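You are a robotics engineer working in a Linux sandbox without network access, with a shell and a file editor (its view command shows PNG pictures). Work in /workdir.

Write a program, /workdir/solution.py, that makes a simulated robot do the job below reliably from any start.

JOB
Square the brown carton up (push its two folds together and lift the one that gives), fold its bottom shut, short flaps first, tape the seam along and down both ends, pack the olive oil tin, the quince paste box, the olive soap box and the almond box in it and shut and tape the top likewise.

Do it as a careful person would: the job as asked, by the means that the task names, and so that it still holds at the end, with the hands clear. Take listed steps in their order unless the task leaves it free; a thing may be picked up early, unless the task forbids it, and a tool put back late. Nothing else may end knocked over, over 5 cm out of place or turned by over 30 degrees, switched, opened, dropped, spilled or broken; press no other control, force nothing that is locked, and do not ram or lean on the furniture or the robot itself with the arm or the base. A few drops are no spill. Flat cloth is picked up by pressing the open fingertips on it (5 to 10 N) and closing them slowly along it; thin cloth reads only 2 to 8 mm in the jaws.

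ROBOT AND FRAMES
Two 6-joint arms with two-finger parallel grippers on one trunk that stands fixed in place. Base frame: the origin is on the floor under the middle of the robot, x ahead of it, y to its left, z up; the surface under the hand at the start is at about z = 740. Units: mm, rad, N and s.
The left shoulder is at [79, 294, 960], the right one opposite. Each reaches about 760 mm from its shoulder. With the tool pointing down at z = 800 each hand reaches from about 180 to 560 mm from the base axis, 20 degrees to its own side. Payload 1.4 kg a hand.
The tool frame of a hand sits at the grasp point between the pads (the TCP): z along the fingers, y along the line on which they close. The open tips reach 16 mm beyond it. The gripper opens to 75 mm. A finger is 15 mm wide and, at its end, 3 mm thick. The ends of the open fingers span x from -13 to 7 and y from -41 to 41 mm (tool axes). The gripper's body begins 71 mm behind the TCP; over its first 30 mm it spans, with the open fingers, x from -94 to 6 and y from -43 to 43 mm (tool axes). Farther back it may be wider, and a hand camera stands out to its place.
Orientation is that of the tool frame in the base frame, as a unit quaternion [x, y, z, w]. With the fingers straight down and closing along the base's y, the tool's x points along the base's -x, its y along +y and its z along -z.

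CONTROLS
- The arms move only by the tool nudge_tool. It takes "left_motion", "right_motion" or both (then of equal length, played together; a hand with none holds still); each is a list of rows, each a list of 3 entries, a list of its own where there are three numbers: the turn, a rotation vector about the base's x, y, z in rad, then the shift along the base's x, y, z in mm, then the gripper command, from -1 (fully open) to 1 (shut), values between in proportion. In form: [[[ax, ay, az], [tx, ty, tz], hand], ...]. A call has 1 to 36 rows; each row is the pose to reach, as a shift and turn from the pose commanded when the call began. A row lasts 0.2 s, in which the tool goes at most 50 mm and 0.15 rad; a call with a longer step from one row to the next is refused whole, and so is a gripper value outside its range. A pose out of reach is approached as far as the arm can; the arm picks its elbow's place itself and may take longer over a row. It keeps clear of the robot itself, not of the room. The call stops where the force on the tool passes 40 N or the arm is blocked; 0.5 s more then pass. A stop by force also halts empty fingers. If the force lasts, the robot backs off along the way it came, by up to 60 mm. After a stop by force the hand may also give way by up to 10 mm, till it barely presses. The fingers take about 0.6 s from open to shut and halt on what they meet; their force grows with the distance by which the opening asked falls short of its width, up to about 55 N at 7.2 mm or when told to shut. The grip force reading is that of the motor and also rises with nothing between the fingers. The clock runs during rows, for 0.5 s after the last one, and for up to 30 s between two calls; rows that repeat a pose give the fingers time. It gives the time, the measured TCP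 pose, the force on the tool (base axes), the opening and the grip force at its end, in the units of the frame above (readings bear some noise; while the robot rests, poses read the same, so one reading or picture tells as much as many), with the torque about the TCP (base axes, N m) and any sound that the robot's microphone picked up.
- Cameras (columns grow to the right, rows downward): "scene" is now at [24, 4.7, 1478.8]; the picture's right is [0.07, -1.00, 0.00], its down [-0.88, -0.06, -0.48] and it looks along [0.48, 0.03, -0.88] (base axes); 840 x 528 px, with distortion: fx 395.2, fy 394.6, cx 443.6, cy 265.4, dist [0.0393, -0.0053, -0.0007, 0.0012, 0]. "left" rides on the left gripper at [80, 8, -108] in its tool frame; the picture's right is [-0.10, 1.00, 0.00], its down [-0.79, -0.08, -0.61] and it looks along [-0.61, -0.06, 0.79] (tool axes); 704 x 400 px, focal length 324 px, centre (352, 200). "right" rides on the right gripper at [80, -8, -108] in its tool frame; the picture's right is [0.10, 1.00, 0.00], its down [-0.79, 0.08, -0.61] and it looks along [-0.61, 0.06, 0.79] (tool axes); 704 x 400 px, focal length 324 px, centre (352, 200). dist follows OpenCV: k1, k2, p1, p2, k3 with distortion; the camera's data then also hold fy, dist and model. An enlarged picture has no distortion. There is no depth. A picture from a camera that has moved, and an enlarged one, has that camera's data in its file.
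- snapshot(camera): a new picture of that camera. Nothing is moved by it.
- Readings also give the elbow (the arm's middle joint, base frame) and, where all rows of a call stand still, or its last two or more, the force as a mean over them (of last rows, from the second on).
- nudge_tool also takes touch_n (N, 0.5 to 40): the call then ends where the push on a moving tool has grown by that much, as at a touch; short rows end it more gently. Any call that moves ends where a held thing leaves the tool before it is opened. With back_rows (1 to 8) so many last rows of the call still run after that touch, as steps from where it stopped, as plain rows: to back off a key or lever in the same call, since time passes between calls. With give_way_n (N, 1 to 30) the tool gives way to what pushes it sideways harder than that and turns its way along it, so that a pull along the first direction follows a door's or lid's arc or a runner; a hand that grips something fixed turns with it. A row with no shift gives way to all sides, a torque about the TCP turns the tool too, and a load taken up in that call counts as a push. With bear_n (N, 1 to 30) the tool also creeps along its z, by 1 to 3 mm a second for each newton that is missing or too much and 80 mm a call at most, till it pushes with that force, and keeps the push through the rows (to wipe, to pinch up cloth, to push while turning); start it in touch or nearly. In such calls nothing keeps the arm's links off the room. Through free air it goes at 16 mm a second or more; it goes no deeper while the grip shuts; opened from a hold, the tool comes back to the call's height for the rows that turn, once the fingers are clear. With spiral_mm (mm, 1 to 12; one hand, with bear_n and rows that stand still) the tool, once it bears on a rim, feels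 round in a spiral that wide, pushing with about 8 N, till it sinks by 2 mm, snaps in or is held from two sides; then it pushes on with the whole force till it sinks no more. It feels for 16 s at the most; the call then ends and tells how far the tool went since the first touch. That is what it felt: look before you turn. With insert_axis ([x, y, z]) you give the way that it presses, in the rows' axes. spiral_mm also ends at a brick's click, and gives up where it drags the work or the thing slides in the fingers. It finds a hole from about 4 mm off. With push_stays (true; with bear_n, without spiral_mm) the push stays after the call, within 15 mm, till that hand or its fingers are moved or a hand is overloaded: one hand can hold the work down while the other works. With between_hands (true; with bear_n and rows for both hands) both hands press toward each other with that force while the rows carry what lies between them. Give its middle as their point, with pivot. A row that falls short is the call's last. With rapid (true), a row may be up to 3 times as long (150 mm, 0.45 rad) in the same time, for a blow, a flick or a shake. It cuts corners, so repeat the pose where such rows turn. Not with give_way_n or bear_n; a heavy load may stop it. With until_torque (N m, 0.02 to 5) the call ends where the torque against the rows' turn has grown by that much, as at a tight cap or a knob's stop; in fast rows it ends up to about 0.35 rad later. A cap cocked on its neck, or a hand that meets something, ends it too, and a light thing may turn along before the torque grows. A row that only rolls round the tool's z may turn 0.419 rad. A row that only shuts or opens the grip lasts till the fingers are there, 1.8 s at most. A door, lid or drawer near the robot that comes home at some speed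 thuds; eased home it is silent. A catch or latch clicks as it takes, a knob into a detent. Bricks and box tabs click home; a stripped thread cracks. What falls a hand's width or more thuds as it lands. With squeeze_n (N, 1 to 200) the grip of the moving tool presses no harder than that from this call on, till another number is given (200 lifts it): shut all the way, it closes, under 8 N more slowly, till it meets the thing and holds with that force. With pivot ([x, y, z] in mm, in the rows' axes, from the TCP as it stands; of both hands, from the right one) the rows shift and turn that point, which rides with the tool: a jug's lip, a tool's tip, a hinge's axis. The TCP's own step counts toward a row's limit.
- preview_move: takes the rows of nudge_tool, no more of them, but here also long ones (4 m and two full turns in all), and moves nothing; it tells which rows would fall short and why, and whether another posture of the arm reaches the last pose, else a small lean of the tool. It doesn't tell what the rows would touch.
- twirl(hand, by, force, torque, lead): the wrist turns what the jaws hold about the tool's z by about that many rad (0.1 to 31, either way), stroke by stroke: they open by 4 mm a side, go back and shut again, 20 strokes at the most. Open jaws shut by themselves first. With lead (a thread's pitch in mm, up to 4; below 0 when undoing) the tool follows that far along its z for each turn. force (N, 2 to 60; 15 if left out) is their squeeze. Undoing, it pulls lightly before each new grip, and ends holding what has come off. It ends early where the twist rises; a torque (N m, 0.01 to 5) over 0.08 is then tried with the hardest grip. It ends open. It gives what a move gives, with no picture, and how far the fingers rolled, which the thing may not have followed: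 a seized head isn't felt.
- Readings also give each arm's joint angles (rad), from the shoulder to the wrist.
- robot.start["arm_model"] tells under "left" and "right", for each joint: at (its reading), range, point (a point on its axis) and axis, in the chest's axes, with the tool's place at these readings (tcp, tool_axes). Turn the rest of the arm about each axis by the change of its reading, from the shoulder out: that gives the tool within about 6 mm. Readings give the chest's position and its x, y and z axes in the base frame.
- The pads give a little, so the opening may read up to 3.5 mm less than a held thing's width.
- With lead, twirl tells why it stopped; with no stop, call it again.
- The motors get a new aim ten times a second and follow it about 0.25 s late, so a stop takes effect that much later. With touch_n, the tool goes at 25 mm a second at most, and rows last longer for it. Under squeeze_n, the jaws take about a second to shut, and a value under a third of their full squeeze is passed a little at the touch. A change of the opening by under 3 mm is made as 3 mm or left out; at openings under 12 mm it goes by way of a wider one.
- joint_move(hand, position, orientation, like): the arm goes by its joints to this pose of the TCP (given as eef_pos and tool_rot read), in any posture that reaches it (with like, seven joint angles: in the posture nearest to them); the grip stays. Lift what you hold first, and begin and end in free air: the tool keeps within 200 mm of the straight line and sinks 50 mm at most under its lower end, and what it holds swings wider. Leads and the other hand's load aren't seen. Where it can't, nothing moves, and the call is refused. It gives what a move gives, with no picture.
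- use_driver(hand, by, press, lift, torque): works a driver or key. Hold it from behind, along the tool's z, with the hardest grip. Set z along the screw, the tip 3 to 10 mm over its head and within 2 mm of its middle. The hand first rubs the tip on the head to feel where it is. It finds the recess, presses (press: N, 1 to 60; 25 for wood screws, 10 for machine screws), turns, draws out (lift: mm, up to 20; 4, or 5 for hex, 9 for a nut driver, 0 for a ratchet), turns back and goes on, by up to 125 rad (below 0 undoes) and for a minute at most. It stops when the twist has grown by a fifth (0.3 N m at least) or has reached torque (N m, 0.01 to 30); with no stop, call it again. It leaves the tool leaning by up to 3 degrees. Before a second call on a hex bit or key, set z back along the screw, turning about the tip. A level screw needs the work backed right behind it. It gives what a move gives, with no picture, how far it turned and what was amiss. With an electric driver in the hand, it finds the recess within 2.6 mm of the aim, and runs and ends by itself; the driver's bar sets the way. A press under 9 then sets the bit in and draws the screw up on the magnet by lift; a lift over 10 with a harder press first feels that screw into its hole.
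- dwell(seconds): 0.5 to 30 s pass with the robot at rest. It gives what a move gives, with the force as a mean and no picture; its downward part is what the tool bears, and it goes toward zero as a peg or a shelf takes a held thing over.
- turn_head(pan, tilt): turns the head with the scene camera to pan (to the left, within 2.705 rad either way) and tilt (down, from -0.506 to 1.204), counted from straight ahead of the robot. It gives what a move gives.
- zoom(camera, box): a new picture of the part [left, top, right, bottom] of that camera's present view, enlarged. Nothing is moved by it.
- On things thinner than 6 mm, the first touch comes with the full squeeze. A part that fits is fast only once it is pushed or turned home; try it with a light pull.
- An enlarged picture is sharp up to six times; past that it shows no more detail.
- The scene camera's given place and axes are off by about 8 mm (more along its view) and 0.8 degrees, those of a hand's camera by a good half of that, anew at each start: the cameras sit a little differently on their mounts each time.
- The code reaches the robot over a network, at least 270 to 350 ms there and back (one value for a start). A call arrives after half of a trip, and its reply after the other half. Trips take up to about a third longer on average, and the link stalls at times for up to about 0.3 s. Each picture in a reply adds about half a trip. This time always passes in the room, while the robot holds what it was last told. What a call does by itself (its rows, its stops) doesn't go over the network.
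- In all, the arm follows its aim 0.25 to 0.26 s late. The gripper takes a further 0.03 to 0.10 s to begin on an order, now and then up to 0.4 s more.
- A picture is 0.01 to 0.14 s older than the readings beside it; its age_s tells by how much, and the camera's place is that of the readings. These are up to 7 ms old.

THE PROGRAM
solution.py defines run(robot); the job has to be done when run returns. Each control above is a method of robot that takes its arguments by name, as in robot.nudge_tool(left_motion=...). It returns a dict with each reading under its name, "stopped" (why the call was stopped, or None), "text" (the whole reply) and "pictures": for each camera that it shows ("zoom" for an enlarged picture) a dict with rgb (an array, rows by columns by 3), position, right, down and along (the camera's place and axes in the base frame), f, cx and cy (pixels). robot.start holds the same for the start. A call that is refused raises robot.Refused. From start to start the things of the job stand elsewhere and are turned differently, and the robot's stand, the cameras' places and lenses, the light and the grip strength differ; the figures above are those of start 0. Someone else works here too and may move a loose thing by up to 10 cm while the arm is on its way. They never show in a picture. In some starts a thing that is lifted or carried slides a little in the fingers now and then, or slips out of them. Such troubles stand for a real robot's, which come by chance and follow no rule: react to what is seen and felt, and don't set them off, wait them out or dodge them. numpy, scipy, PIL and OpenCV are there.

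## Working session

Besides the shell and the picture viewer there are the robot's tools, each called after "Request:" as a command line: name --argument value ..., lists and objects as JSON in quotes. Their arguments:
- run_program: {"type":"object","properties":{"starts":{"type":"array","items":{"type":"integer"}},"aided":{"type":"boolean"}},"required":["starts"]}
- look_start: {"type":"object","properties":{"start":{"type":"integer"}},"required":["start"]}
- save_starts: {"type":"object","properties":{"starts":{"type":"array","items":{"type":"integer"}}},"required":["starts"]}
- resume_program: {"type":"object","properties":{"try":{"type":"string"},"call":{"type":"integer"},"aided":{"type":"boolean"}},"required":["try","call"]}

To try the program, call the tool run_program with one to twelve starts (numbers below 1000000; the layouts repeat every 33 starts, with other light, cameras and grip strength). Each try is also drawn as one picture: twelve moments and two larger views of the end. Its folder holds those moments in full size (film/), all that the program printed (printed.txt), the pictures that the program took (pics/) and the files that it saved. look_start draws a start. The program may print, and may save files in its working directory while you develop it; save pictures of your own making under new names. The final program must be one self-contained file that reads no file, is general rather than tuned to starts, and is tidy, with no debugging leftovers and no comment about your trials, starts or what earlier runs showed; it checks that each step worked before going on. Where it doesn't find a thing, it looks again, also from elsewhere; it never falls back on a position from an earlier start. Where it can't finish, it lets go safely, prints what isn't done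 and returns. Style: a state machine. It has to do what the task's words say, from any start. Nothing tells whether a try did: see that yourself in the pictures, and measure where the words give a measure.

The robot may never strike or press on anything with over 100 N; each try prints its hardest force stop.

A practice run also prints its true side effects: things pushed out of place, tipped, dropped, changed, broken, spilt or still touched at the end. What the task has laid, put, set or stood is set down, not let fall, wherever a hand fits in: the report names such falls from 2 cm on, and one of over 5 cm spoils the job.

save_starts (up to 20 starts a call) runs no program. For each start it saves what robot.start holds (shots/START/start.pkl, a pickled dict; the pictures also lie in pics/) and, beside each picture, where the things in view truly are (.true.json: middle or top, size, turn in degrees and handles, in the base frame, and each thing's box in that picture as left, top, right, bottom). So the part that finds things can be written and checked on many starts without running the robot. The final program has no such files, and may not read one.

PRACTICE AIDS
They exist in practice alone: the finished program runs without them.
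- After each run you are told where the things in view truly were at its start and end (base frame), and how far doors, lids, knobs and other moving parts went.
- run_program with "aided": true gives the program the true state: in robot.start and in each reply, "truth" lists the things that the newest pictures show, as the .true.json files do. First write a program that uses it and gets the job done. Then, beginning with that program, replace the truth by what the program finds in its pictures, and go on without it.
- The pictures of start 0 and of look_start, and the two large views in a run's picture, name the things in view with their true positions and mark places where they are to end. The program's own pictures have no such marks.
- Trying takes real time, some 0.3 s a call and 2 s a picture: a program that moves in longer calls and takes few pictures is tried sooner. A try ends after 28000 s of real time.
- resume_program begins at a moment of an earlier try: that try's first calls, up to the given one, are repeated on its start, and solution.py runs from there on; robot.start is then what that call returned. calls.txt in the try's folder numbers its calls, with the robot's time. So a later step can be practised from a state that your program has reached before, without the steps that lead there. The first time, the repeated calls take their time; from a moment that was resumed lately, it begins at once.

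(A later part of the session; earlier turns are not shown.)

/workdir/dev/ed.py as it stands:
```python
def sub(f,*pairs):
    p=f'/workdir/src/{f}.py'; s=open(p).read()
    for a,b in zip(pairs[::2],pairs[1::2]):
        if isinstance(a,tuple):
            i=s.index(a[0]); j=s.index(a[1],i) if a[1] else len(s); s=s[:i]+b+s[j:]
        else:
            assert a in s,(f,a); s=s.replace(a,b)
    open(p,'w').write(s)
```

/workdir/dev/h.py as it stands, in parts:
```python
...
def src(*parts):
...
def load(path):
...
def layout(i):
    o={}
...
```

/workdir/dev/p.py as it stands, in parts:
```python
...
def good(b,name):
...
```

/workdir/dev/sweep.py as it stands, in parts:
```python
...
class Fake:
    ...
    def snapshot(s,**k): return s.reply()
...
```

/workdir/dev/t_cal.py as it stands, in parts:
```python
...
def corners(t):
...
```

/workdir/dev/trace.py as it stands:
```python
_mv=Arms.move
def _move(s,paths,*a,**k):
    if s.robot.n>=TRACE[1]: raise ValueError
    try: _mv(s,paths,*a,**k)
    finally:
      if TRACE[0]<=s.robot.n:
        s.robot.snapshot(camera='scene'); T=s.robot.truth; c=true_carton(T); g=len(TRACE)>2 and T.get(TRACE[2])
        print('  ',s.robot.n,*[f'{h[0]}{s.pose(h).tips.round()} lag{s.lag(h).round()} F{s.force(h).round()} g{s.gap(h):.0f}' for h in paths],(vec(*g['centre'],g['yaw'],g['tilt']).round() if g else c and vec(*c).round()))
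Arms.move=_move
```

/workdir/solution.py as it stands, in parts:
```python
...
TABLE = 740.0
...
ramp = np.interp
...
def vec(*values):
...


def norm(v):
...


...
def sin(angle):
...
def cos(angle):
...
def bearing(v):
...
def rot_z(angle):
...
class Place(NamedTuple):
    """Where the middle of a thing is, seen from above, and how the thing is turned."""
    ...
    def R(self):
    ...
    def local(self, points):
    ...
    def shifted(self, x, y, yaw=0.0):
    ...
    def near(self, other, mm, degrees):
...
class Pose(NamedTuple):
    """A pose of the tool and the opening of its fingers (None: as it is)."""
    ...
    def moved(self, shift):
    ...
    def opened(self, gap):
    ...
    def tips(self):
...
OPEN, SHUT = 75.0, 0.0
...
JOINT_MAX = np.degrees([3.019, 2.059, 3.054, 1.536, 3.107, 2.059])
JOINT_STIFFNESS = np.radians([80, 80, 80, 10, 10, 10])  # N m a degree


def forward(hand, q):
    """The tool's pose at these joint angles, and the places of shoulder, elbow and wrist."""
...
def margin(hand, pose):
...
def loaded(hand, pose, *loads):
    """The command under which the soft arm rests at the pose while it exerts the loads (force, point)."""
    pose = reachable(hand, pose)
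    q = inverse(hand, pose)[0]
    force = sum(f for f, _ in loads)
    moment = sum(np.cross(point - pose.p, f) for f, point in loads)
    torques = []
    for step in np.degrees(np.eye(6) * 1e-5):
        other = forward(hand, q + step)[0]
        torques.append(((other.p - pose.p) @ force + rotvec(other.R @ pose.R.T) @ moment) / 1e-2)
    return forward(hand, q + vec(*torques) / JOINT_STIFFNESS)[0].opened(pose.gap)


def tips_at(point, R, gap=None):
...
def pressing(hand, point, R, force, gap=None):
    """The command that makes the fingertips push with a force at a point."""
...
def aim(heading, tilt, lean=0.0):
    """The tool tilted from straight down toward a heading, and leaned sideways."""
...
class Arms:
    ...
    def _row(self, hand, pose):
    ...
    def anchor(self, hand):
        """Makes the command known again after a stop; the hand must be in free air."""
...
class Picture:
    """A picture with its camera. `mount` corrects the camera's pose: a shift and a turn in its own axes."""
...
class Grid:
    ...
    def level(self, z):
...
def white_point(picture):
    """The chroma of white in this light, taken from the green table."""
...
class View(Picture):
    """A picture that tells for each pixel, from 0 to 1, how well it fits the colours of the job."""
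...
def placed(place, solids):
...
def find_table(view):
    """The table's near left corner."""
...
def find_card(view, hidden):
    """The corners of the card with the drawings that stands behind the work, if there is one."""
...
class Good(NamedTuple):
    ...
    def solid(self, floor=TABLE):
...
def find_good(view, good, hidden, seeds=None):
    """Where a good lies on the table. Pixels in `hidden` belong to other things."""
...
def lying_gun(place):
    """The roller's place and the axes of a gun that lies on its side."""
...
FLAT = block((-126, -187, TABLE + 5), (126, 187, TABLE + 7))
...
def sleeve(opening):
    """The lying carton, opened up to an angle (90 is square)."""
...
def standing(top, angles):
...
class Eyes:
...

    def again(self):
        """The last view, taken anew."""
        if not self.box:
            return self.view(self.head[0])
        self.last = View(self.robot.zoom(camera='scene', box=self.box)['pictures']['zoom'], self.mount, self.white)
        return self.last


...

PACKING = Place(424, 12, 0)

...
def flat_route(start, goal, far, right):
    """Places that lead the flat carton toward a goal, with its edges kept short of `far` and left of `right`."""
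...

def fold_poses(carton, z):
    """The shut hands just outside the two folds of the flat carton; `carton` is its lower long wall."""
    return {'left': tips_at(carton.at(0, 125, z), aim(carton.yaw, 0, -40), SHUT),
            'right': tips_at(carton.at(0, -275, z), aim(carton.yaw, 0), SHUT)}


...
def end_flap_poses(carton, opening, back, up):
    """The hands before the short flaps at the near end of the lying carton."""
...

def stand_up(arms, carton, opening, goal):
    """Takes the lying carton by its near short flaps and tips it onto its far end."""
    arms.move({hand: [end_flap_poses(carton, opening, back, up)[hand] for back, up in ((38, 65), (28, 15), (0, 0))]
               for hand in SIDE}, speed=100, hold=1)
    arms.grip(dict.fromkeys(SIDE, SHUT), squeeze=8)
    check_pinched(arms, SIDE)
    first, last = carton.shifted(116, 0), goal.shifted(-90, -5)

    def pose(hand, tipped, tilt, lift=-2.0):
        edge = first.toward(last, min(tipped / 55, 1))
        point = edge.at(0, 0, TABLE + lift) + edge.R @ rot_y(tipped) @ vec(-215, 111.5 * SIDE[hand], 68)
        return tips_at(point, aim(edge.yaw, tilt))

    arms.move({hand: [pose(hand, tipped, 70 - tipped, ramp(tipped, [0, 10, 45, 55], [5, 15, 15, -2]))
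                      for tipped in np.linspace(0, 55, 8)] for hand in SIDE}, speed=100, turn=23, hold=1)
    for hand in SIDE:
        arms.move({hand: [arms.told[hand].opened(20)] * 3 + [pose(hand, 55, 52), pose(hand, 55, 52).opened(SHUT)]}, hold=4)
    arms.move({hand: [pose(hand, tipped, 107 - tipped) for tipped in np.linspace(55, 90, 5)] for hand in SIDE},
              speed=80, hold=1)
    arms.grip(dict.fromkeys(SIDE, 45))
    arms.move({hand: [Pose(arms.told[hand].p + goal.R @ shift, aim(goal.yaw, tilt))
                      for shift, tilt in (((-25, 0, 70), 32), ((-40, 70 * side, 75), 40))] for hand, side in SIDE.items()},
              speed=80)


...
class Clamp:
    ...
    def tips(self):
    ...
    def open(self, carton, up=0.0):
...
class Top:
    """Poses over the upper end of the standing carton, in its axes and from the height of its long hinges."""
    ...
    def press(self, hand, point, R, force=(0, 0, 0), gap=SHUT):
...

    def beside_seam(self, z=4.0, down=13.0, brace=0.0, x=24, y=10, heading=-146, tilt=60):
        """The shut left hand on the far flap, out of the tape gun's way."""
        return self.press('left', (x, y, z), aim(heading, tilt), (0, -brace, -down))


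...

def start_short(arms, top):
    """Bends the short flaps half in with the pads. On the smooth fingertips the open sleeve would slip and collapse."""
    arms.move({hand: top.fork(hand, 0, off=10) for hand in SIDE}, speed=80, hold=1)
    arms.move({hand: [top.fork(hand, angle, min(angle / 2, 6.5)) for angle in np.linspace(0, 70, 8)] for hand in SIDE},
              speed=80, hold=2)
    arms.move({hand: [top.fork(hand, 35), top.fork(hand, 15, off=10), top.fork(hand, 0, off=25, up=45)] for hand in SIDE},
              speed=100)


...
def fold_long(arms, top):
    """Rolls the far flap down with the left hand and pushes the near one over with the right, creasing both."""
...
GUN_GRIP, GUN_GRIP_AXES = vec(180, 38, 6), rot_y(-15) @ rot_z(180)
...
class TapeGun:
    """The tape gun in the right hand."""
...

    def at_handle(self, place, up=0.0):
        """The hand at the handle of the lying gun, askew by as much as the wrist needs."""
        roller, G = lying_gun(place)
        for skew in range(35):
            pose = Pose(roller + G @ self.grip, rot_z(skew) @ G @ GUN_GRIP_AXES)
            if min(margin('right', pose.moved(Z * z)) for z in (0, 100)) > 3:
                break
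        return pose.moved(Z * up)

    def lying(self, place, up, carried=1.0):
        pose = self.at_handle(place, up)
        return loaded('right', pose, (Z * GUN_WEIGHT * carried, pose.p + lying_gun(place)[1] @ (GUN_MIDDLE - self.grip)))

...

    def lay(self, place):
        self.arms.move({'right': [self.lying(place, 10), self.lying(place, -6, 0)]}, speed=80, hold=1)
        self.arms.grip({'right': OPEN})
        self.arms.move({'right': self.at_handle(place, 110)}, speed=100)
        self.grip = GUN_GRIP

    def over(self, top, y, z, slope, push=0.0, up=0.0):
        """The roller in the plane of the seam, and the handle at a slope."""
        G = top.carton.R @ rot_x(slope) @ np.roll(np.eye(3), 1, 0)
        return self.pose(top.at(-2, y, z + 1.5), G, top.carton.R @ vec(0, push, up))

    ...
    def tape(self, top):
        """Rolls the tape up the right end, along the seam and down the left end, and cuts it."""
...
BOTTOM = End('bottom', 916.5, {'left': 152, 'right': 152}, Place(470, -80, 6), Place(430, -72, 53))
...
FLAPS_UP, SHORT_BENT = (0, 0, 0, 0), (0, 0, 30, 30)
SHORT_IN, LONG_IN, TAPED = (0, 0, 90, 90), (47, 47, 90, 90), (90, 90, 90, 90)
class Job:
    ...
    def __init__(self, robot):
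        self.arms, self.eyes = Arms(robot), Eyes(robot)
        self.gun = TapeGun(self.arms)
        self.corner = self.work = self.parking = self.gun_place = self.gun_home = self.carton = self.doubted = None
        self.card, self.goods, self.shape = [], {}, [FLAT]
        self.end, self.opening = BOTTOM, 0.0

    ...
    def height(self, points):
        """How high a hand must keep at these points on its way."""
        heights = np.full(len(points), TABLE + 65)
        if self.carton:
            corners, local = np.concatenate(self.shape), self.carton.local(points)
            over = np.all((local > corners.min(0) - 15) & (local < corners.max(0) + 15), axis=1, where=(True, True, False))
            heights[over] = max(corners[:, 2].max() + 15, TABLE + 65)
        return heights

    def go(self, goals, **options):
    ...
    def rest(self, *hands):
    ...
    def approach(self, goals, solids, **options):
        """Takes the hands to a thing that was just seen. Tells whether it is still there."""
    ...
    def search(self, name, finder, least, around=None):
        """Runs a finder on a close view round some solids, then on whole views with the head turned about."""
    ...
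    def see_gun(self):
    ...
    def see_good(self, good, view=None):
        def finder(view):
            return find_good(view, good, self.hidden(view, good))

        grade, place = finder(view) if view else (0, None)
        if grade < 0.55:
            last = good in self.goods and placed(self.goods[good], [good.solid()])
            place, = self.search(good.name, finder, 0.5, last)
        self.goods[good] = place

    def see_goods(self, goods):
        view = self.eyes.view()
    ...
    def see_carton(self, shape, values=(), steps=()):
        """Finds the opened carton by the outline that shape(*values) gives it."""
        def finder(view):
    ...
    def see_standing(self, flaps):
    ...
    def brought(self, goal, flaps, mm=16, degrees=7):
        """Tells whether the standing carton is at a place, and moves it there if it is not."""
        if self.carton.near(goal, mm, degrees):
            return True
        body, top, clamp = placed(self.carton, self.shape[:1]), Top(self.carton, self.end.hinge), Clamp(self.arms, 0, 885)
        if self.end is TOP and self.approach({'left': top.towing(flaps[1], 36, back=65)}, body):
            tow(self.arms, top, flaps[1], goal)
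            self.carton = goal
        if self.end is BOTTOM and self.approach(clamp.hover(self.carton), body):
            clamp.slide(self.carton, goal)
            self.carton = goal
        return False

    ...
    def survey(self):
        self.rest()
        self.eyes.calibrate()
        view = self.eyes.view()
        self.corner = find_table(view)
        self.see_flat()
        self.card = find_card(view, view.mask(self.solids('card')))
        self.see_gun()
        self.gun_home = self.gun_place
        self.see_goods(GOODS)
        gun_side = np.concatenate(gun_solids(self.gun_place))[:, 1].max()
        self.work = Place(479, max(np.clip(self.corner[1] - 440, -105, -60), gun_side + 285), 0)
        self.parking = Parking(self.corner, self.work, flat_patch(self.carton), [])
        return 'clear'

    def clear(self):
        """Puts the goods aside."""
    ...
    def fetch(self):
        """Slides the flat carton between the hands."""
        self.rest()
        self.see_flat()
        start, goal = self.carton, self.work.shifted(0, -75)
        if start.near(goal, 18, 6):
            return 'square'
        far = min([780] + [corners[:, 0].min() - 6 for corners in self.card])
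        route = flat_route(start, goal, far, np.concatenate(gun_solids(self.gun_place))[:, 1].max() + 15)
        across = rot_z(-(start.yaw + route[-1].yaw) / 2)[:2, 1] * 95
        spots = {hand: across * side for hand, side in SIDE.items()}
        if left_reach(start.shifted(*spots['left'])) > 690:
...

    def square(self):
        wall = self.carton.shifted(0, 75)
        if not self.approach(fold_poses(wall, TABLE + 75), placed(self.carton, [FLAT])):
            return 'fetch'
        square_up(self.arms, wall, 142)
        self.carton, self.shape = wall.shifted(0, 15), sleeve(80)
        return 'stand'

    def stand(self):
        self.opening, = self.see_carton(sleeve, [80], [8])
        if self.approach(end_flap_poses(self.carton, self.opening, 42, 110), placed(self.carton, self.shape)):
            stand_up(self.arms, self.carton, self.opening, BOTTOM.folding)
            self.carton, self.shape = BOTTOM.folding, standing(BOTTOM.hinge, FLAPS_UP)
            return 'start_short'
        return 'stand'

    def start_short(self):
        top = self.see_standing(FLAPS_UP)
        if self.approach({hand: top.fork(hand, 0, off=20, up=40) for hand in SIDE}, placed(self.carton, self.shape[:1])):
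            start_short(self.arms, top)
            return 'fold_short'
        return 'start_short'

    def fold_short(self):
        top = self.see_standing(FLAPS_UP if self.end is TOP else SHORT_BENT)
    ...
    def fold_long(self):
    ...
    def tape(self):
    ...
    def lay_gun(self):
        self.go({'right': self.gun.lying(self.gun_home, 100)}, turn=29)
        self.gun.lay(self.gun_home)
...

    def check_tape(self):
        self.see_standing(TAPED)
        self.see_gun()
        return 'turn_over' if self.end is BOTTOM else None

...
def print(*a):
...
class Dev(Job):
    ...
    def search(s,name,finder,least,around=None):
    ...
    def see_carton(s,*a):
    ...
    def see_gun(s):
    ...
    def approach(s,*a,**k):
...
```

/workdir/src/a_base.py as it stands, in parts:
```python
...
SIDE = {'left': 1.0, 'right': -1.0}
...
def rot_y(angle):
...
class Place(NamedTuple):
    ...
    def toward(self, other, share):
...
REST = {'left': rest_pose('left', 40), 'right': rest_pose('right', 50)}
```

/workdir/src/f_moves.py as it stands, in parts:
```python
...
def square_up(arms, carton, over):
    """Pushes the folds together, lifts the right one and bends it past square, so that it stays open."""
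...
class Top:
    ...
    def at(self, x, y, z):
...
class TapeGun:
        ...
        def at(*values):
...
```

View /workdir/m.png

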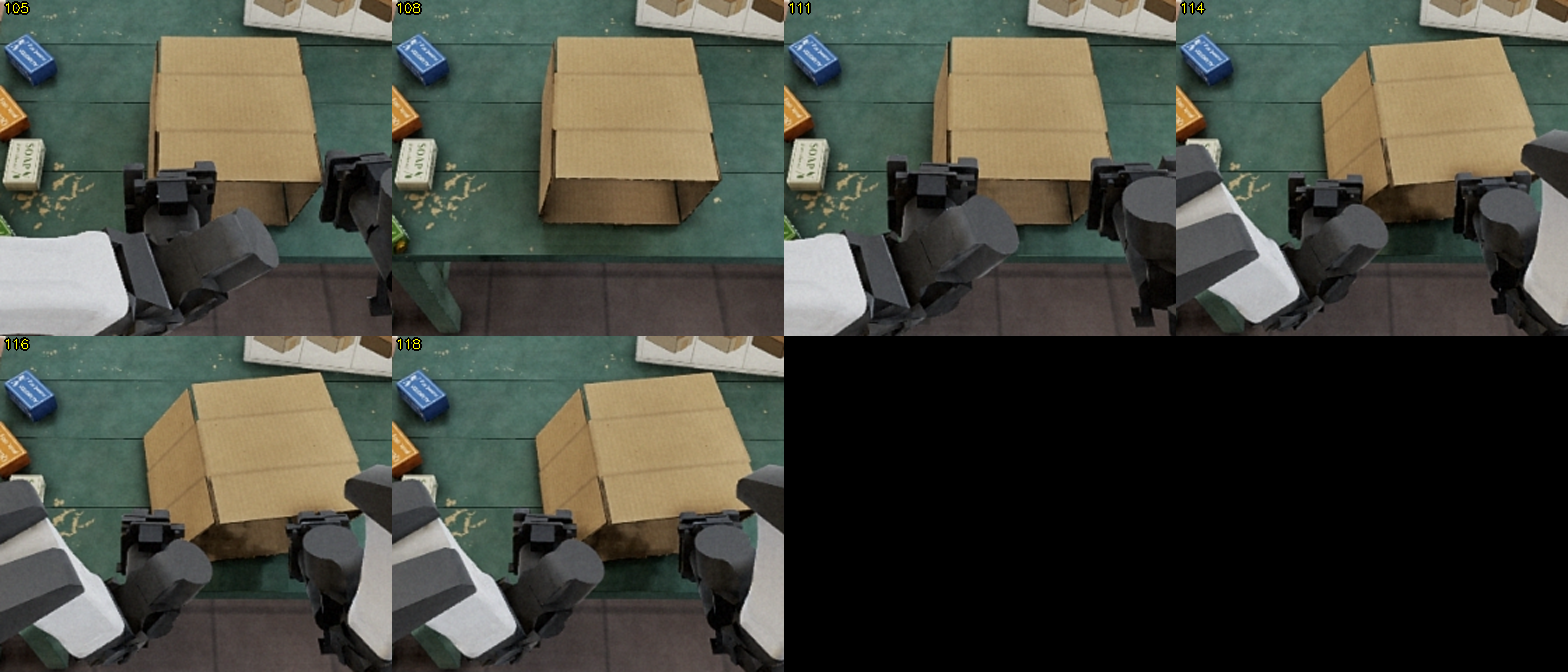

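```bash
cd /workdir; cat > dev/guard.py <<'E'
def _guard(s):
    s.rest()
    for hand,ys in (('left',(70,35,0)),('right',(-150,-190,-230))):
      for y in ys:
        s.go({hand:tips_at(vec(400,y,930),aim(0,55),45)}); s.arms.anchor(hand)
        for z in (915,865,820):
            o=''
            for tilt in (45,58,70):
                o+=f' | t{tilt}'
                for x in (300,320,340,360):
                    p=tips_at(vec(x,y,z),aim(0,tilt),45); m=margin(hand,p)
                    if m<2: o+='  j'; continue
                    t=s.arms.robot._r.preview_move(**{hand+'_motion':[s.arms._row(hand,p)]})['text']
                    m=re.search(r'short by ([\d.]+)',t); o+=f"  {'B' if 'body' in t else '?'}" if m else '  -'
            print(hand,y,z,o)
      s.rest()
Dev.survey=_guard
E
./dv; cat dev/guard.py >> solution.py; cd dev; cat > t.py <<'E'
from h import *
src('a_base','b_pic','c_find','d_eyes','e_plan','f_moves')
o=[]
for i in range(33):
    D=load(sorted(glob.glob(f'/workdir/shots/{i}/pics/*_scene.png'))[0]); v=View(D,np.zeros(6),white_point(Picture(D))); tb=find_table(v); c=find_card(v,v.table*0)
    g=layout(i).get('green tape gun'); sk=''
    if g:
        pl=Place(*g['centre'][:2],g['yaw']).shifted(0,0,180).shifted(-141,51); T=TapeGun(None); r,G=lying_gun(pl); sk=round(bearing((T.at_handle(pl).R@(G@GUN_GRIP_AXES).T)[:,0]))
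    print(i,tb.round(),'card',c and (round(c[0][:,0].min()),round(c[0][:,1].mean())),'gun',g and vec(*g['centre'][:2],g['yaw']),sk,end='\n' if i%2 else '   ##  ')
E
python3 t.py
```

```text
0 [196. 540.] card [] gun None    ##  1 [332. 320.] card (811, -276) gun None 
2 [296. 332.] card [] gun None    ##  3 [292. 524.] card [] gun None 
4 [256. 332.] card (625, -313) gun None    ##  5 [292. 452.] card (787, -98) gun None 
6 [204. 420.] card [] gun None    ##  7 [308. 396.] card (718, -226) gun None 
8 [308. 476.] card (775, -120) gun None    ##  9 [248. 384.] card (755, -328) gun None 
10 [244. 380.] card (705, -240) gun None    ##  11 [340. 488.] card (844, -195) gun None 
12 [268. 316.] card (766, -382) gun None    ##  13 [292. 316.] card (723, -305) gun None 
14 [196. 500.] card [] gun [ 424. -486.   10.] 13   ##  15 [248. 428.] card (752, -236) gun [ 526. -522.   30.] 0
16 [336. 408.] card (787, -194) gun None    ##  17 [288. 368.] card (737, -216) gun None 
18 [244. 532.] card [] gun None    ##  19 [236. 440.] card [] gun None 
20 [244. 424.] card (668, -189) gun None    ##  21 [236. 372.] card [] gun None 
22 [276. 516.] card (724, -96) gun None    ##  23 [292. 392.] card (699, -161) gun None 
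24 [288. 476.] card (697, -90) gun [ 520. -512.   15.] 13   ##  25 [332. 412.] card (783, -254) gun None 
26 [296. 524.] card (734, -147) gun None    ##  27 [280. 432.] card (769, -258) gun None 
28 [296. 412.] card (753, -174) gun None    ##  29 [188. 376.] card (705, -276) gun None 
30 [348. 468.] card (765, -198) gun None    ##  31 [236. 432.] card (703, -129) gun None 
32 [344. 340.] card (762, -290) gun None    ##  
```

Request:
run_program --starts '[3]' --aided true

```text
start 3: the program ran to its end; ended at 97 s after 205 calls; force stops 0; side effects: none; picture: runs/114_start3/film.png
truly, at the start (base frame, mm): brown carton middle [448.0, -93.0, 742.0], turned -65.0 degrees; olive oil tin middle [487.0, 156.0, 759.0], turned 33.0 degrees; brown carton inside top [408.0, -112.0, 818.0], turned -65.0 degrees; quince paste box middle [422.0, 323.0, 756.0], turned -180.0 degrees; olive soap box middle [668.0, 104.0, 755.0], turned -172.0 degrees; almond box middle [673.0, 267.0, 759.0], turned -62.0 degrees; brown carton left bottom flap middle [356.0, -97.0, 748.0], turned to 0.0 degrees (shut 90.0, open 0.0); brown carton front bottom flap middle [368.0, -131.0, 742.0], turned to 0.0 degrees (shut 90.0, open 0.0); brown carton left wall middle [433.0, -61.0, 748.0], turned to 2.0 degrees (shut 90.0, open 0.0); brown carton left top flap middle [511.0, -26.0, 748.0], turned to 0.0 degrees (shut 90.0, open 0.0); brown carton back bottom flap middle [431.0, -267.0, 751.0], turned to 0.0 degrees (shut 90.0, open 0.0); brown carton front top flap middle [529.0, -56.0, 742.0], turned to 0.0 degrees (shut 90.0, open 0.0); brown carton back wall middle [511.0, -229.0, 751.0], turned to 178.0 degrees (shut 90.0, open 0.0); brown carton back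 top flap middle [592.0, -192.0, 751.0], turned to 0.0 degrees (shut 90.0, open 0.0)
truly, at the end (base frame, mm): brown carton middle [448.0, -93.0, 742.0], turned -65.0 degrees; olive oil tin middle [487.0, 156.0, 759.0], turned 33.0 degrees; brown carton inside top [408.0, -112.0, 818.0], turned -65.0 degrees; quince paste box middle [422.0, 323.0, 756.0], turned -180.0 degrees; olive soap box middle [668.0, 104.0, 755.0], turned -172.0 degrees; almond box middle [673.0, 267.0, 759.0], turned -62.0 degrees; green tape gun middle [501.0, -491.0, 769.0], turned 9.0 degrees; brown carton back bottom flap middle [431.0, -267.0, 751.0], turned to 0.0 degrees (shut 90.0, open 0.0)
truly, parts that move: brown carton left bottom flap turns from 90 (shut) to 0 (open) degrees: 0 at the start, 0 to 0 on the way, 0 at the end; brown carton front bottom flap turns from 90 (shut) to 0 (open) degrees: 0 at the start, 0 to 0 on the way, 0 at the end; brown carton left wall turns from 90 (shut) to 0 (open) degrees: 2 at the start, 2 to 2 on the way, 2 at the end; brown carton left top flap turns from 90 (shut) to 0 (open) degrees: 0 at the start, 0 to 0 on the way, 0 at the end; brown carton back bottom flap turns from 90 (shut) to 0 (open) degrees: 0 at the start, 0 to 0 on the way, 0 at the end; brown carton front top flap turns from 90 (shut) to 0 (open) degrees: 0 at the start, 0 to 0 on the way, 0 at the end; brown carton back wall turns from 90 (shut) to 0 (open) degrees: 178 at the start, 178 to 178 on the way, 178 at the end; brown carton back top flap turns from 90 (shut) to 0 (open) degrees: 0 at the start, 0 to 0 on the way, 0 at the end
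```

```bash
cd /workdir; ./lg 114
```

```text
== 114_start3
[0 t0] survey
left 70 915  | t45  -  -  -  - | t58  -  -  -  - | t70  -  -  -  -
left 70 865  | t45  -  -  -  - | t58  B  B  -  - | t70  B  B  -  -
left 70 820  | t45  B  B  -  - | t58  B  B  -  - | t70  B  B  -  -
left 35 915  | t45  -  -  -  - | t58  -  -  -  - | t70  -  -  -  -
left 35 865  | t45  -  -  -  - | t58  B  B  -  - | t70  B  B  -  -
left 35 820  | t45  B  B  -  - | t58  B  B  -  - | t70  B  B  -  -
left 0 915  | t45  -  -  -  - | t58  -  -  -  - | t70  -  -  -  -
left 0 865  | t45  -  -  -  - | t58  B  B  -  - | t70  B  B  -  -
left 0 820  | t45  B  B  -  - | t58  B  B  -  - | t70  B  B  -  -
right -150 915  | t45  -  -  -  - | t58  -  -  -  - | t70  -  -  -  -
right -150 865  | t45  -  -  -  - | t58  B  B  -  - | t70  B  B  -  -
right -150 820  | t45  B  B  -  - | t58  B  B  -  - | t70  j  B  -  -
right -190 915  | t45  -  -  -  - | t58  -  -  -  - | t70  -  -  -  -
right -190 865  | t45  -  -  -  - | t58  B  B  -  - | t70  j  j  j  -
right -190 820  | t45  B  B  -  - | t58  j  B  -  - | t70  j  j  j  -
right -230 915  | t45  -  -  -  - | t58  -  -  -  - | t70  j  -  -  -
right -230 865  | t45  -  -  -  - | t58  B  B  -  - | t70  j  j  j  j
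right -230 820  | t45  B  B  -  - | t58  j  j  j  - | t70  j  j  j  j
Done.
```

```bash
cd /workdir/dev; cat > t.py <<'E'
from h import *
src('a_base','b_pic','c_find','d_eyes','e_plan','f_moves')
class Fake:
    def __init__(s): s.told=dict(REST); s.log=[]; s.reply={'text':''}
    def move(s,paths,*a,**k):
        m={}
        for h,p in paths.items():
            p=[p] if isinstance(p,Pose) else list(p); m[h]=min(margin(h,q) for q in p); s.told[h]=p[-1]
        s.log.append('/'.join(f'{m[h]:.0f}' if h in m else '' for h in SIDE))
    def grip(s,*a,**k): pass
    def lag(s,h): return np.zeros(3)
    def gap(s,h): return 3
    def pose(s,h): return s.told[h]
    def travel(s,g,*a,**k): s.move(g)
if __name__=='__main__':
  for x in (479,495,510,525):
    for y in (-60,-105):
        a=Fake(); square_up(a,Place(x,y,0),142); print(x,y,*a.log)
  for T0,A in ((70,55),(64,50),(60,47)):
   for x in (490,510):
    for y in (-45,-105):
      carton=Place(x,y,3); goal=Place(470,-80,6); first,last=carton.shifted(116,0),goal.shifted(-90,-5); o=[]
      def pose(hand,tipped,tilt,full=55):
        edge=first.toward(last,min(tipped/full,1)); return tips_at(edge.at(0,0,738)+edge.R@rot_y(tipped)@vec(-215,111.5*SIDE[hand],68),aim(edge.yaw,tilt))
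      for h in SIDE:
        o+=[h[0],*[round(margin(h,tips_at(carton.at(-96-b,111.5*SIDE[h]-7,804+u),aim(3,T0)))) for b,u in ((50,120),(50,50),(35,10),(0,0))],'|',round(min(margin(h,pose(h,t,T0-t)) for t in np.linspace(0,A,6))),round(min(margin(h,pose(h,t,107-t)) for t in np.linspace(A,90,6)))]
      print(T0,x,y,*o)
E
python3 t.py; cp t.py fake.py
```

```text
479 -60 49/35 52/39 50/40 35/38 /32 45/31 48/28 29/30 /3 18/ /3 /5
479 -105 51/34 53/38 51/38 38/34 /28 47/32 50/29 31/37 /12 27/ /4 /5
495 -60 49/32 51/35 50/36 35/34 /29 45/27 48/23 29/27 /6 15/ /4 /5
495 -105 51/30 51/34 48/35 37/30 /24 46/28 48/25 31/35 /9 27/ /8 /9
510 -60 45/28 47/31 46/32 35/31 /25 45/22 46/18 29/22 /6 10/ /5 /4
510 -105 42/26 43/30 40/31 37/26 /21 40/24 40/20 31/32 /9 25/ /8 /8
525 -60 38/23 38/27 36/27 35/26 /20 36/15 36/4 29/11 /6 3/ /5 /4
525 -105 32/21 33/25 29/26 28/21 /16 29/18 29/13 30/28 /6 21/ /7 /6
70 490 -45 l 28 28 30 33 | 19 11 r 12 3 5 8 | 9 26
70 490 -105 l 25 25 26 30 | 19 11 r 6 -5 -8 -3 | -2 26
70 510 -45 l 30 30 32 36 | 19 11 r 14 6 8 10 | 12 26
70 510 -105 l 27 27 29 32 | 19 11 r 8 -1 -2 2 | 3 26
64 490 -45 l 33 33 33 36 | 20 11 r 18 8 8 14 | 15 23
64 490 -105 l 30 30 32 35 | 19 11 r 12 0 0 8 | 8 22
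64 510 -45 l 36 36 35 39 | 20 11 r 20 11 11 18 | 18 23
64 510 -105 l 32 32 34 37 | 19 11 r 15 4 5 12 | 12 22
60 490 -45 l 37 37 35 39 | 20 11 r 22 11 10 17 | 17 19
60 490 -105 l 34 34 36 39 | 19 11 r 16 4 3 11 | 10 18
60 510 -45 l 39 39 37 41 | 20 11 r 24 14 14 21 | 21 19
60 510 -105 l 36 36 37 40 | 19 11 r 19 8 8 15 | 15 19
```

```bash
cd /workdir/dev; cat > e1.py <<'E'
from ed import sub
sub('f_moves',("def fold_poses(","def stand_up"),'''class Squaring:
    """Opens the lying carton. Its place is that of the lower long wall, and the opening is 0 while it is flat."""

    def __init__(self, arms, carton, opening):
        self.arms, self.carton, self.opening, self.left = arms, carton, opening, carton.R @ Y
        self.folds = {'left': carton.at(0, 111, TABLE), 'right': carton.at(0, -261, TABLE)}
        self.hinge = carton.at(0, -114, TABLE + 4)

    def at_fold(self, hand, off=0.0, up=0.0, push=0.0, lift=0.0, lean=-40):
        """The shut hand at its fold on the table."""
        out = self.left * SIDE[hand]
        return pressing(hand, self.folds[hand] + out * off + Z * up, aim(self.carton.yaw, 0, lean * (hand == 'left')),
                        Z * lift - out * push, SHUT)

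    def brace(self, force, lean=-40):
        return self.at_fold('left', push=force, lift=-3, lean=lean)

    def bend(self, angle, firm=1, off=0):
        """The right hand at the raised fold."""
        R = aim(self.carton.yaw, ramp(angle, [30, 100], [0, 31.5]), -ramp(angle, [60, 120], [0, 28.6]))
        out, on = Z * sin(angle) - self.left * cos(angle), Z * cos(angle) + self.left * sin(angle)
        point = self.hinge + out * 152 + R[:, 2] * ramp(angle, [20, 90], [10, 16]) - R[:, 1] * (8 + off)
        force = on * ramp(angle, [90, 115], [1.5, 2.5]) - out * ramp(angle, [20, 50, 90, 115, 140], [10, 5, 3, 5, 3])
        return pressing('right', point, R, force * firm, SHUT)

    def beside(self, hand, up):
        return self.bend(self.opening, 0, 22).moved(Z * up) if hand == 'right' and self.opening else self.at_fold(hand, 14, up)

    def hover(self):
        return {hand: self.beside(hand, 75) for hand in SIDE}

    def run(self):
        self.arms.move({hand: self.beside(hand, 20) for hand in SIDE}, speed=100, hold=1)
        self.arms.move({hand: self.beside(hand, -9).moved(self.arms.lag(hand)) for hand in SIDE}, speed=50, hold=1)
        for hand in SIDE:
            self.folds[hand][2] = self.arms.pose(hand).tips[2]
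        if not self.opening:
            self.lift_fold()
        self.bend_over()

    def lift_fold(self):
        """Pushes the folds together and lifts the right one."""
        arms = self.arms
        arms.move({'left': self.brace(3), 'right': self.at_fold('right', push=3, lift=-1)}, speed=40, hold=1)
        arms.move({'left': self.brace(24), 'right': self.at_fold('right', push=24)}, speed=60, hold=1)
        self.hinge = self.carton.at(0, self.carton.local(arms.pose('right').tips)[1] + 144, TABLE + 4)
        arms.move({'right': self.at_fold('right', up=35, push=24, lift=2)}, speed=30, hold=1)
        arms.move({'left': self.brace(10), 'right': self.bend(22)}, speed=60)

    def bend_over(self):
        """Bends the walls past square, so that they stay open."""
        arms = self.arms
        for brace, angles, speed in (((5, -40), (30, 40, 50), 60), ((2, -63), (60, 70, 80, 90), 80), ((2, -63), (100, 110, 122), 80)):
            if path := [self.bend(angle) for angle in angles if angle > self.opening]:
                arms.move({'left': self.brace(*brace), 'right': path}, speed=speed)
        arms.move({'left': [arms.told['left'].moved(self.left * out + Z * up) for out, up in ((8, 25), (30, 60), (170, 100))]})
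        arms.move({'right': [self.bend(angle) for angle in np.linspace(122, 142, 5)]}, speed=60, hold=2)
        arms.move({'right': [self.bend(angle, 0) for angle in np.linspace(130, 70, 6)] + [self.bend(70, 0, 30)]}, speed=80)


def end_flap_pose(hand, carton, opening, back=0.0, up=0.0, tilt=70):
    """A hand before its short flap at the near end of the lying carton, as level as it can be."""
    point = carton.at(-99 - back, 111.5 * SIDE[hand] - 64 * cos(opening) / sin(opening), TABLE + 64 + up)
    point[0] = max(point[0], 337)
    while tilt > 50 and margin(hand, tips_at(point, aim(carton.yaw, tilt))) < 2.5:
        tilt -= 1
    return tips_at(point, aim(carton.yaw, tilt), 45)


''',
("    arms.move({hand: [end_flap_poses(","    arms.grip(dict.fromkeys(SIDE, SHUT), squeeze=8)"),'''    arms.move({hand: [end_flap_pose(hand, carton, opening, back, up) for back, up in ((55, 65), (45, 10), (0, 0))]
               for hand in SIDE}, speed=100, hold=1)
''',
"vec(-215, 111.5 * SIDE[hand], 68)","vec(-218, 111.5 * SIDE[hand], 68)",
"    arms.move({hand: [pose(hand, tipped, 70 - tipped, ramp","    level = {hand: np.degrees(np.arccos(-arms.told[hand].R[2, 2])) for hand in SIDE}\n    arms.move({hand: [pose(hand, tipped, level[hand] - tipped, ramp")
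sub('g_job',("    def square(self):","    def start_short"),'''    def square(self):
        wall = self.carton.shifted(0, 0 if self.opening else 75)
        squaring = Squaring(self.arms, wall, self.opening)
        if not self.approach(squaring.hover(), placed(self.carton, self.shape)):
            return 'stand' if self.opening else 'fetch'
        squaring.run()
        self.carton, self.shape = wall.shifted(0, 15), sleeve(80)
        return 'stand'

    def stand(self):
        self.opening, = self.see_carton(sleeve, [80], [8])
        if self.opening < 12:
            self.carton, self.shape, self.opening = self.carton.shifted(0, -75), [FLAT], 0.0
            return 'fetch'
        if self.opening < 75:
            return 'square'
        if self.approach({hand: end_flap_pose(hand, self.carton, self.opening, 55, 125) for hand in SIDE},
                         placed(self.carton, self.shape)):
            stand_up(self.arms, self.carton, self.opening, BOTTOM.folding)
            self.carton, self.shape = BOTTOM.folding, standing(BOTTOM.hinge, FLAPS_UP)
            return 'start_short'
        return 'stand'

''',
"Place(479, max(np.clip(self.corner[1] - 440, -105, -60), gun_side + 285), 0)","Place(min(508, self.far - 128), max(np.clip(self.corner[1] - 440, -105, -60), gun_side + 285), 0)",
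"        self.see_gun()\n        self.gun_home =","        self.far = min([780] + [corners[:, 0].min() - 6 for corners in self.card])\n        self.see_gun()\n        self.gun_home =",
"        far = min([780] + [corners[:, 0].min() - 6 for corners in self.card])\n        route = flat_route(start, goal, far,","        route = flat_route(start, goal, self.far,",
"self.end, self.opening = BOTTOM, 0.0","self.end, self.opening, self.far = BOTTOM, 0.0, 780.0",
"corners.min(0) - 15) & (local < corners.max(0) + 15)","corners.min(0) - 25) & (local < corners.max(0) + 25)","corners[:, 2].max() + 15","corners[:, 2].max() + 25")
E
python3 e1.py; cd ..; ./dv "" 111_start1 48; cat dev/trace.py >> solution.py; echo "TRACE=(52,64,'olive oil tin')" >> solution.py
```

```text
(no output)
```

Request:
resume_program --try "runs/111_start1" --call 48 --aided true

```text
start 1: the program ran to its end; ended at 158 s after 18 calls; force stops 0; side effects: none; picture: runs/115_start1/film.png
truly, at the start (base frame, mm): brown carton middle [496.0, -195.0, 742.0], turned -76.0 degrees; olive oil tin middle [690.0, -1.0, 759.0], turned -112.0 degrees; brown carton inside top [453.0, -205.0, 818.0], turned -76.0 degrees; quince paste box middle [633.0, 166.0, 756.0], turned 180.0 degrees; olive soap box middle [511.0, 106.0, 755.0], turned 140.0 degrees; almond box middle [580.0, 0.0, 759.0], turned -174.0 degrees; brown carton left bottom flap middle [405.0, -181.0, 748.0], turned to 0.0 degrees (shut 90.0, open 0.0); brown carton front bottom flap middle [410.0, -216.0, 742.0], turned to 0.0 degrees (shut 90.0, open 0.0); brown carton back bottom flap middle [445.0, -361.0, 751.0], turned to 0.0 degrees (shut 90.0, open 0.0); brown carton left wall middle [488.0, -161.0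, 748.0], turned to 2.0 degrees (shut 90.0, open 0.0); brown carton back wall middle [531.0, -340.0, 751.0], turned to 178.0 degrees (shut 90.0, open 0.0); brown carton left top flap middle [571.0, -141.0, 748.0], turned to 0.0 degrees (shut 90.0, open 0.0); brown carton front top flap middle [583.0, -174.0, 742.0], turned to 0.0 degrees (shut 90.0, open 0.0); brown carton back top flap middle [618.0, -320.0, 751.0], turned to 0.0 degrees (shut 90.0, open 0.0); spindle block middle [500.0, 688.0, 755.0], turned -90.0 degrees
truly, at the end (base frame, mm): brown carton middle [496.0, -195.0, 742.0], turned -76.0 degrees; olive oil tin middle [481.0, 18.0, 759.0], turned -110.0 degrees; brown carton inside top [453.0, -205.0, 818.0], turned -76.0 degrees; quince paste box middle [633.0, 166.0, 756.0], turned 180.0 degrees; olive soap box middle [556.0, 252.0, 755.0], turned 178.0 degrees; almond box middle [390.0, 265.0, 759.0], turned 88.0 degrees; brown carton back bottom flap middle [445.0, -361.0, 751.0], turned to 0.0 degrees (shut 90.0, open 0.0); spindle block middle [500.0, 688.0, 755.0], turned -90.0 degrees; green tape gun middle [568.0, -672.0, 769.0], turned 13.0 degrees; brown carton back wall middle [531.0, -340.0, 751.0], turned to 178.0 degrees (shut 90.0, open 0.0); steel press disc middle [660.0, 696.0, 806.0], turned 0.0 degrees; brown carton front bottom flap middle [410.0, -216.0, 742.0], turned to 0.0 degrees (shut 90.0, open 0.0)
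truly, parts that move: brown carton left bottom flap turns from 90 (shut) to 0 (open) degrees: 0 at the start, 0 to 0 on the way, 0 at the end; brown carton front bottom flap turns from 90 (shut) to 0 (open) degrees: 0 at the start, 0 to 0 on the way, 0 at the end; brown carton back bottom flap turns from 90 (shut) to 0 (open) degrees: 0 at the start, 0 to 0 on the way, 0 at the end; brown carton left wall turns from 90 (shut) to 0 (open) degrees: 2 at the start, 2 to 2 on the way, 2 at the end; brown carton back wall turns from 90 (shut) to 0 (open) degrees: 178 at the start, 178 to 178 on the way, 178 at the end; brown carton left top flap turns from 90 (shut) to 0 (open) degrees: 0 at the start, 0 to 0 on the way, 0 at the end; brown carton front top flap turns from 90 (shut) to 0 (open) degrees: 0 at the start, 0 to 0 on the way, 0 at the end; brown carton back top flap turns from 90 (shut) to 0 (open) degrees: 0 at the start, 0 to 0 on the way, 0 at the end
```

```bash
cd /workdir; ./lg 115; ./zs 115 3 2 250 110 510 290 52-60
```

```text
== 115_start1
[48 t0] survey
[48 t0] clear
    shift olive oil tin drag [685.   2.  66.] [461.  20.  62.]
   53 l[685.   1. 843.] lag[ 2.  1. -5.] F[ 4. -2. -0.] g0 [ 690.   -1.  759. -112.    0.]
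   56 l[688.   0. 804.] lag[-1.  1. -8.] F[-3.  2.  1.] g0 [ 690.   -1.  759. -112.    0.]
   58 l[690.  -2. 788.] lag[-49.  24. -85.] F[-4.  2. 10.] g0 [ 693.   -2.  759. -113.    0.]
   60 l[469.  17. 783.] lag[-61.  28. -49.] F[ 5. -1. 10.] g0 [ 481.   18.  759. -110.    0.]
   62 l[461.  24. 845.] lag[ 0. -4.  8.] F[-2.  2. -1.] g0 [ 481.   18.  759. -110.    0.]
[62 t146] clear
   64 l[320. 517. 993.] lag[-2. -0.  2.] F[ 2.  2. -0.] g0 [ 481.   18.  759. -110.    0.]
    shift olive oil tin carry [481.  21.  69.] [425.  21.  90.]
ror
                            ^^^^^^^^^^^^^^^^
ValueError
```

View /workdir/m.png

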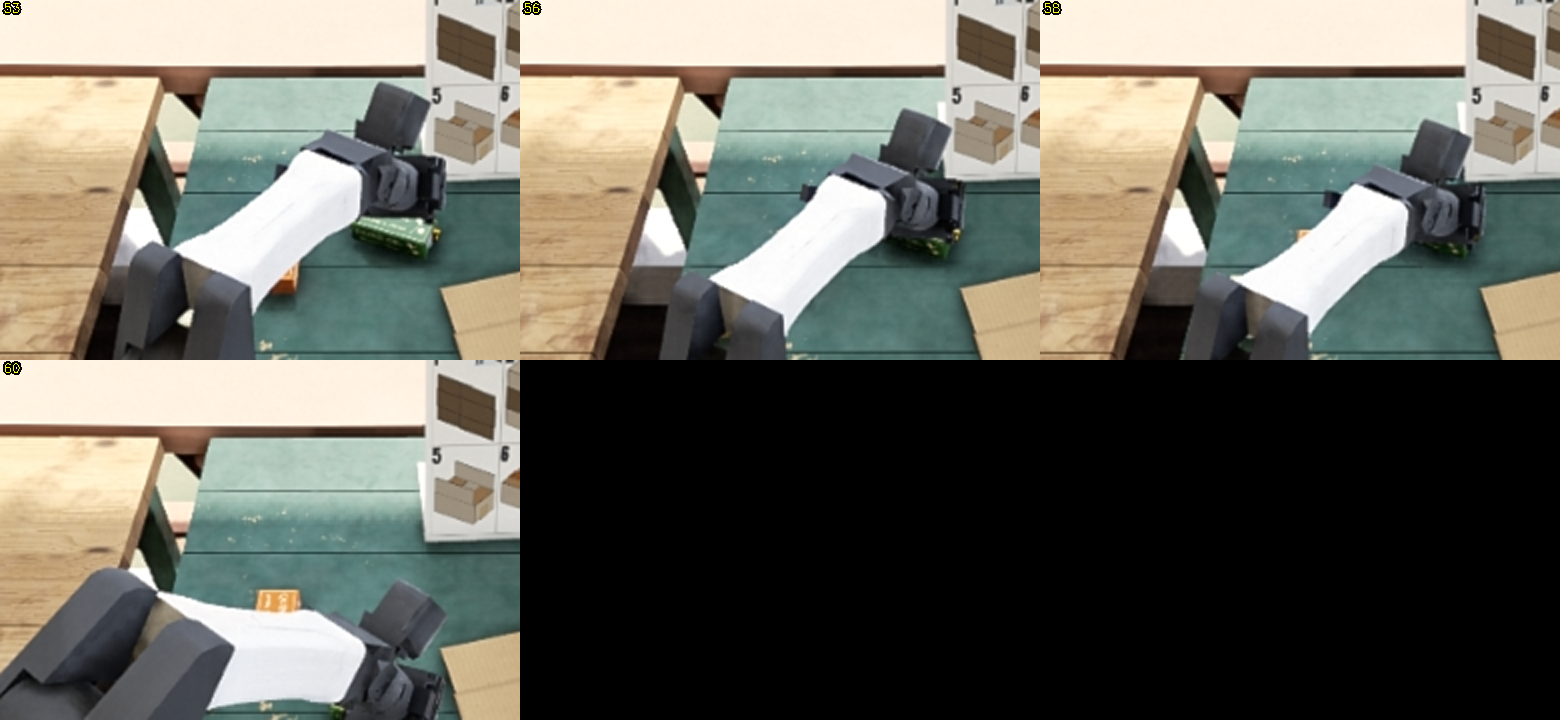

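```bash
cd /workdir/dev; cat > e1.py <<'E'
from ed import sub
sub('a_base',"    return forward(hand, q + vec(*torques) / JOINT_STIFFNESS)[0].opened(pose.gap)","""    bend = vec(*torques) / JOINT_STIFFNESS
    bend *= MOST_SAG / max(norm(forward(hand, q + bend)[0].p - pose.p), MOST_SAG)
    return forward(hand, q + bend)[0].opened(pose.gap)""",
"  # N m a degree\n","  # N m a degree\nMOST_SAG = 80.0\n")
sub('f_moves',("    def lay(self","    def over("),'''    def turned(self, home):
        """The place, swung round the roll from `home` as little as need be, at which the wrist can lay the gun."""
        for skew in range(50):
            place = home.shifted(100, -55, skew).shifted(-100, 55)
            if self.skew(place) == 0:
                break
        return place

    def lay(self, home):
        """Lays the gun down, and swings its handle back to where it was."""
        place = self.turned(home)
        self.arms.move({'right': [self.lying(place, 10), self.lying(place, -6, 0)]}, speed=80, hold=1)
        self.arms.grip({'right': OPEN})
        if place.yaw - home.yaw > 10:
            self.arms.move({'right': [self.at_handle(place, 6), self.at_handle(home.shifted(0, -18), 6)]}, speed=50, hold=1)
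            place = home
        self.arms.move({'right': [self.at_handle(place, 15), self.at_handle(place, 110)]}, speed=100)
        self.grip = GUN_GRIP

''',
("    def at_handle(","    def lying("),'''    def at_handle(self, place, up=0.0, skew=None):
        """The hand at the handle of the lying gun."""
        roller, G = lying_gun(place)
        return Pose(roller + G @ self.grip + Z * up, rot_z(self.skew(place) if skew is None else skew) @ G @ GUN_GRIP_AXES)

    def skew(self, place):
        """By how much the hand must be askew to the handle for the sake of the wrist."""
        return next((skew for skew in range(45) if all(margin('right', self.at_handle(place, up, skew)) > 3
                                                       for up in (0, 100))), 45)

''',
"    def beside_seam(",'''    def peek(self):
        """The right hand with its camera on the right end wall."""
        return self.press('right', (-35, -160, 45), aim(50, 33))

    def beside_seam(''')
sub('d_eyes',"    def again(self):",'''    def from_hand(self, hand):
        return View(self.robot.snapshot(camera=hand)['pictures'][hand], np.zeros(6), self.white)

    def again(self):''')
sub('g_job',"self.gun.lying(self.gun_home, 100)","self.gun.lying(self.gun.turned(self.gun_home), 100)",
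"        self.see_standing(TAPED)\n        self.see_gun()\n","        top = self.see_standing(TAPED)\n        self.go({'right': top.peek()}, hold=3)\n        self.eyes.from_hand('right')\n        self.rest()\n        self.see_gun()\n",
("        def finder(view):\n            return find_good","        self.goods[good] = place"),'''        def finder(view):
            hidden = self.hidden(view, good)
            found = find_good(view, good, hidden, [self.goods[good].xy] if good in self.goods else [])
            return found if found[0] > 0.6 else find_good(view, good, hidden)

        grade, place = finder(view) if view else (0, None)
        if grade < 0.55:
            last = good in self.goods and placed(self.goods[good], [good.solid()])
            place, = self.search(good.name, finder, 0.5, last)
''',
"        if self.carton.near(goal, mm, degrees):\n            return True\n","""        tries = self.tries.get(goal, 0)
        if self.carton.near(goal, mm + 3 * tries, degrees + tries):
            return True
        self.tries[goal] = tries + 1
        if self.carton.near(goal, 35, 12):
            goal = self.carton.toward(goal, 1.6)
""",
"self.card, self.goods, self.shape = [], {}, [FLAT]","self.card, self.goods, self.shape, self.tries = [], {}, [FLAT], {}")
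sub('e_plan',"Place(424, 12, 0)","Place(420, 12, 0)")
E
python3 e1.py; cat > t.py <<'E'
from fake import *
Fake.move0=Fake.move
_l=loaded; S=[]
MOST_SAG=999
import fake
fake.MOST_SAG=999
def loaded(hand,pose,*l):
    r=_l(hand,pose,*l); S.append(norm(r.p-pose.p)); return r
fake.loaded=loaded
def rep(n): print(n,round(max(S)),*a.log); S.clear(); a.log.clear()
a=Fake(); Squaring(a,Place(508,-80,0),0).run(); rep('square')
Squaring(a,Place(508,-80,0),58).run(); rep('re-square')
stand_up(a,Place(490,-100,3),83,Place(470,-80,6)); S.append(0); rep('stand')
for z,c,c2 in ((916.5,Place(470,-80,6),Place(430,-72,53)),(843,Place(474,-80,4),Place(452,-72,52))):
    fold_long(a,Top(c,z)); rep('long'); TapeGun(a).tape(Top(c2,z)); rep('tape'); print('peek',margin('right',Top(c2,z).peek()))
T=TapeGun(a)
for x,y,w in ((501,-491,9),(541,-643,-11),(470,-450,-11),(424,-486,10),(568,-672,13),(600,-725,-10),(420,-700,0)):
    pl=Place(x,y,w).shifted(0,0,180).shifted(-141,51); T.lay(pl); print(T.skew(pl),T.turned(pl).yaw-pl.yaw,end=' '); rep('lay')
E
python3 t.py; cd ..; ./dv "" 111_start3 177; cat dev/trace.py >> solution.py; echo "TRACE=(179,194)" >> solution.py
```

```text
square 137 46/28 46/32 45/32 36/29 /24 45/24 45/20 29/28 29/6 17/ /4 /5
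re-square 26 46/30 46/36 29/35 29/39 17/ /37 /39
stand 0 25/3 18/5 18/ /26 10/26 15/33
long 105 23/34 26/35 20/ /25 21/50 18/61 35/ 27/62 /54
tape 98 /37 /39 59/33 /32 58/37 58/37 58/37 /43 /54 29/54 /42 36/ /43 43/39 /35 /36 /37 /38 44/40 32/ /44
peek 1.7999999999999687
long 110 21/34 25/36 11/ /34 12/49 9/58 32/ 24/55 /53
tape 103 /38 /40 54/33 /33 53/38 53/38 53/38 /44 /54 28/54 /32 34/ /34 42/35 /29 /30 /30 /30 43/32 31/ /45
peek 1.7999999999998835
20 19.0 lay 28 /4 /4 /4
31 49.0 lay 154 /3 /-153 /4
43 39.0 lay 25 /3 /3 /3
13 12.0 lay 23 /4 /3 /4
45 49.0 lay 230 /2 /-238 /-117
45 49.0 lay 246 /2 /-255 /-121
6 5.0 lay 29 /3 /3
```

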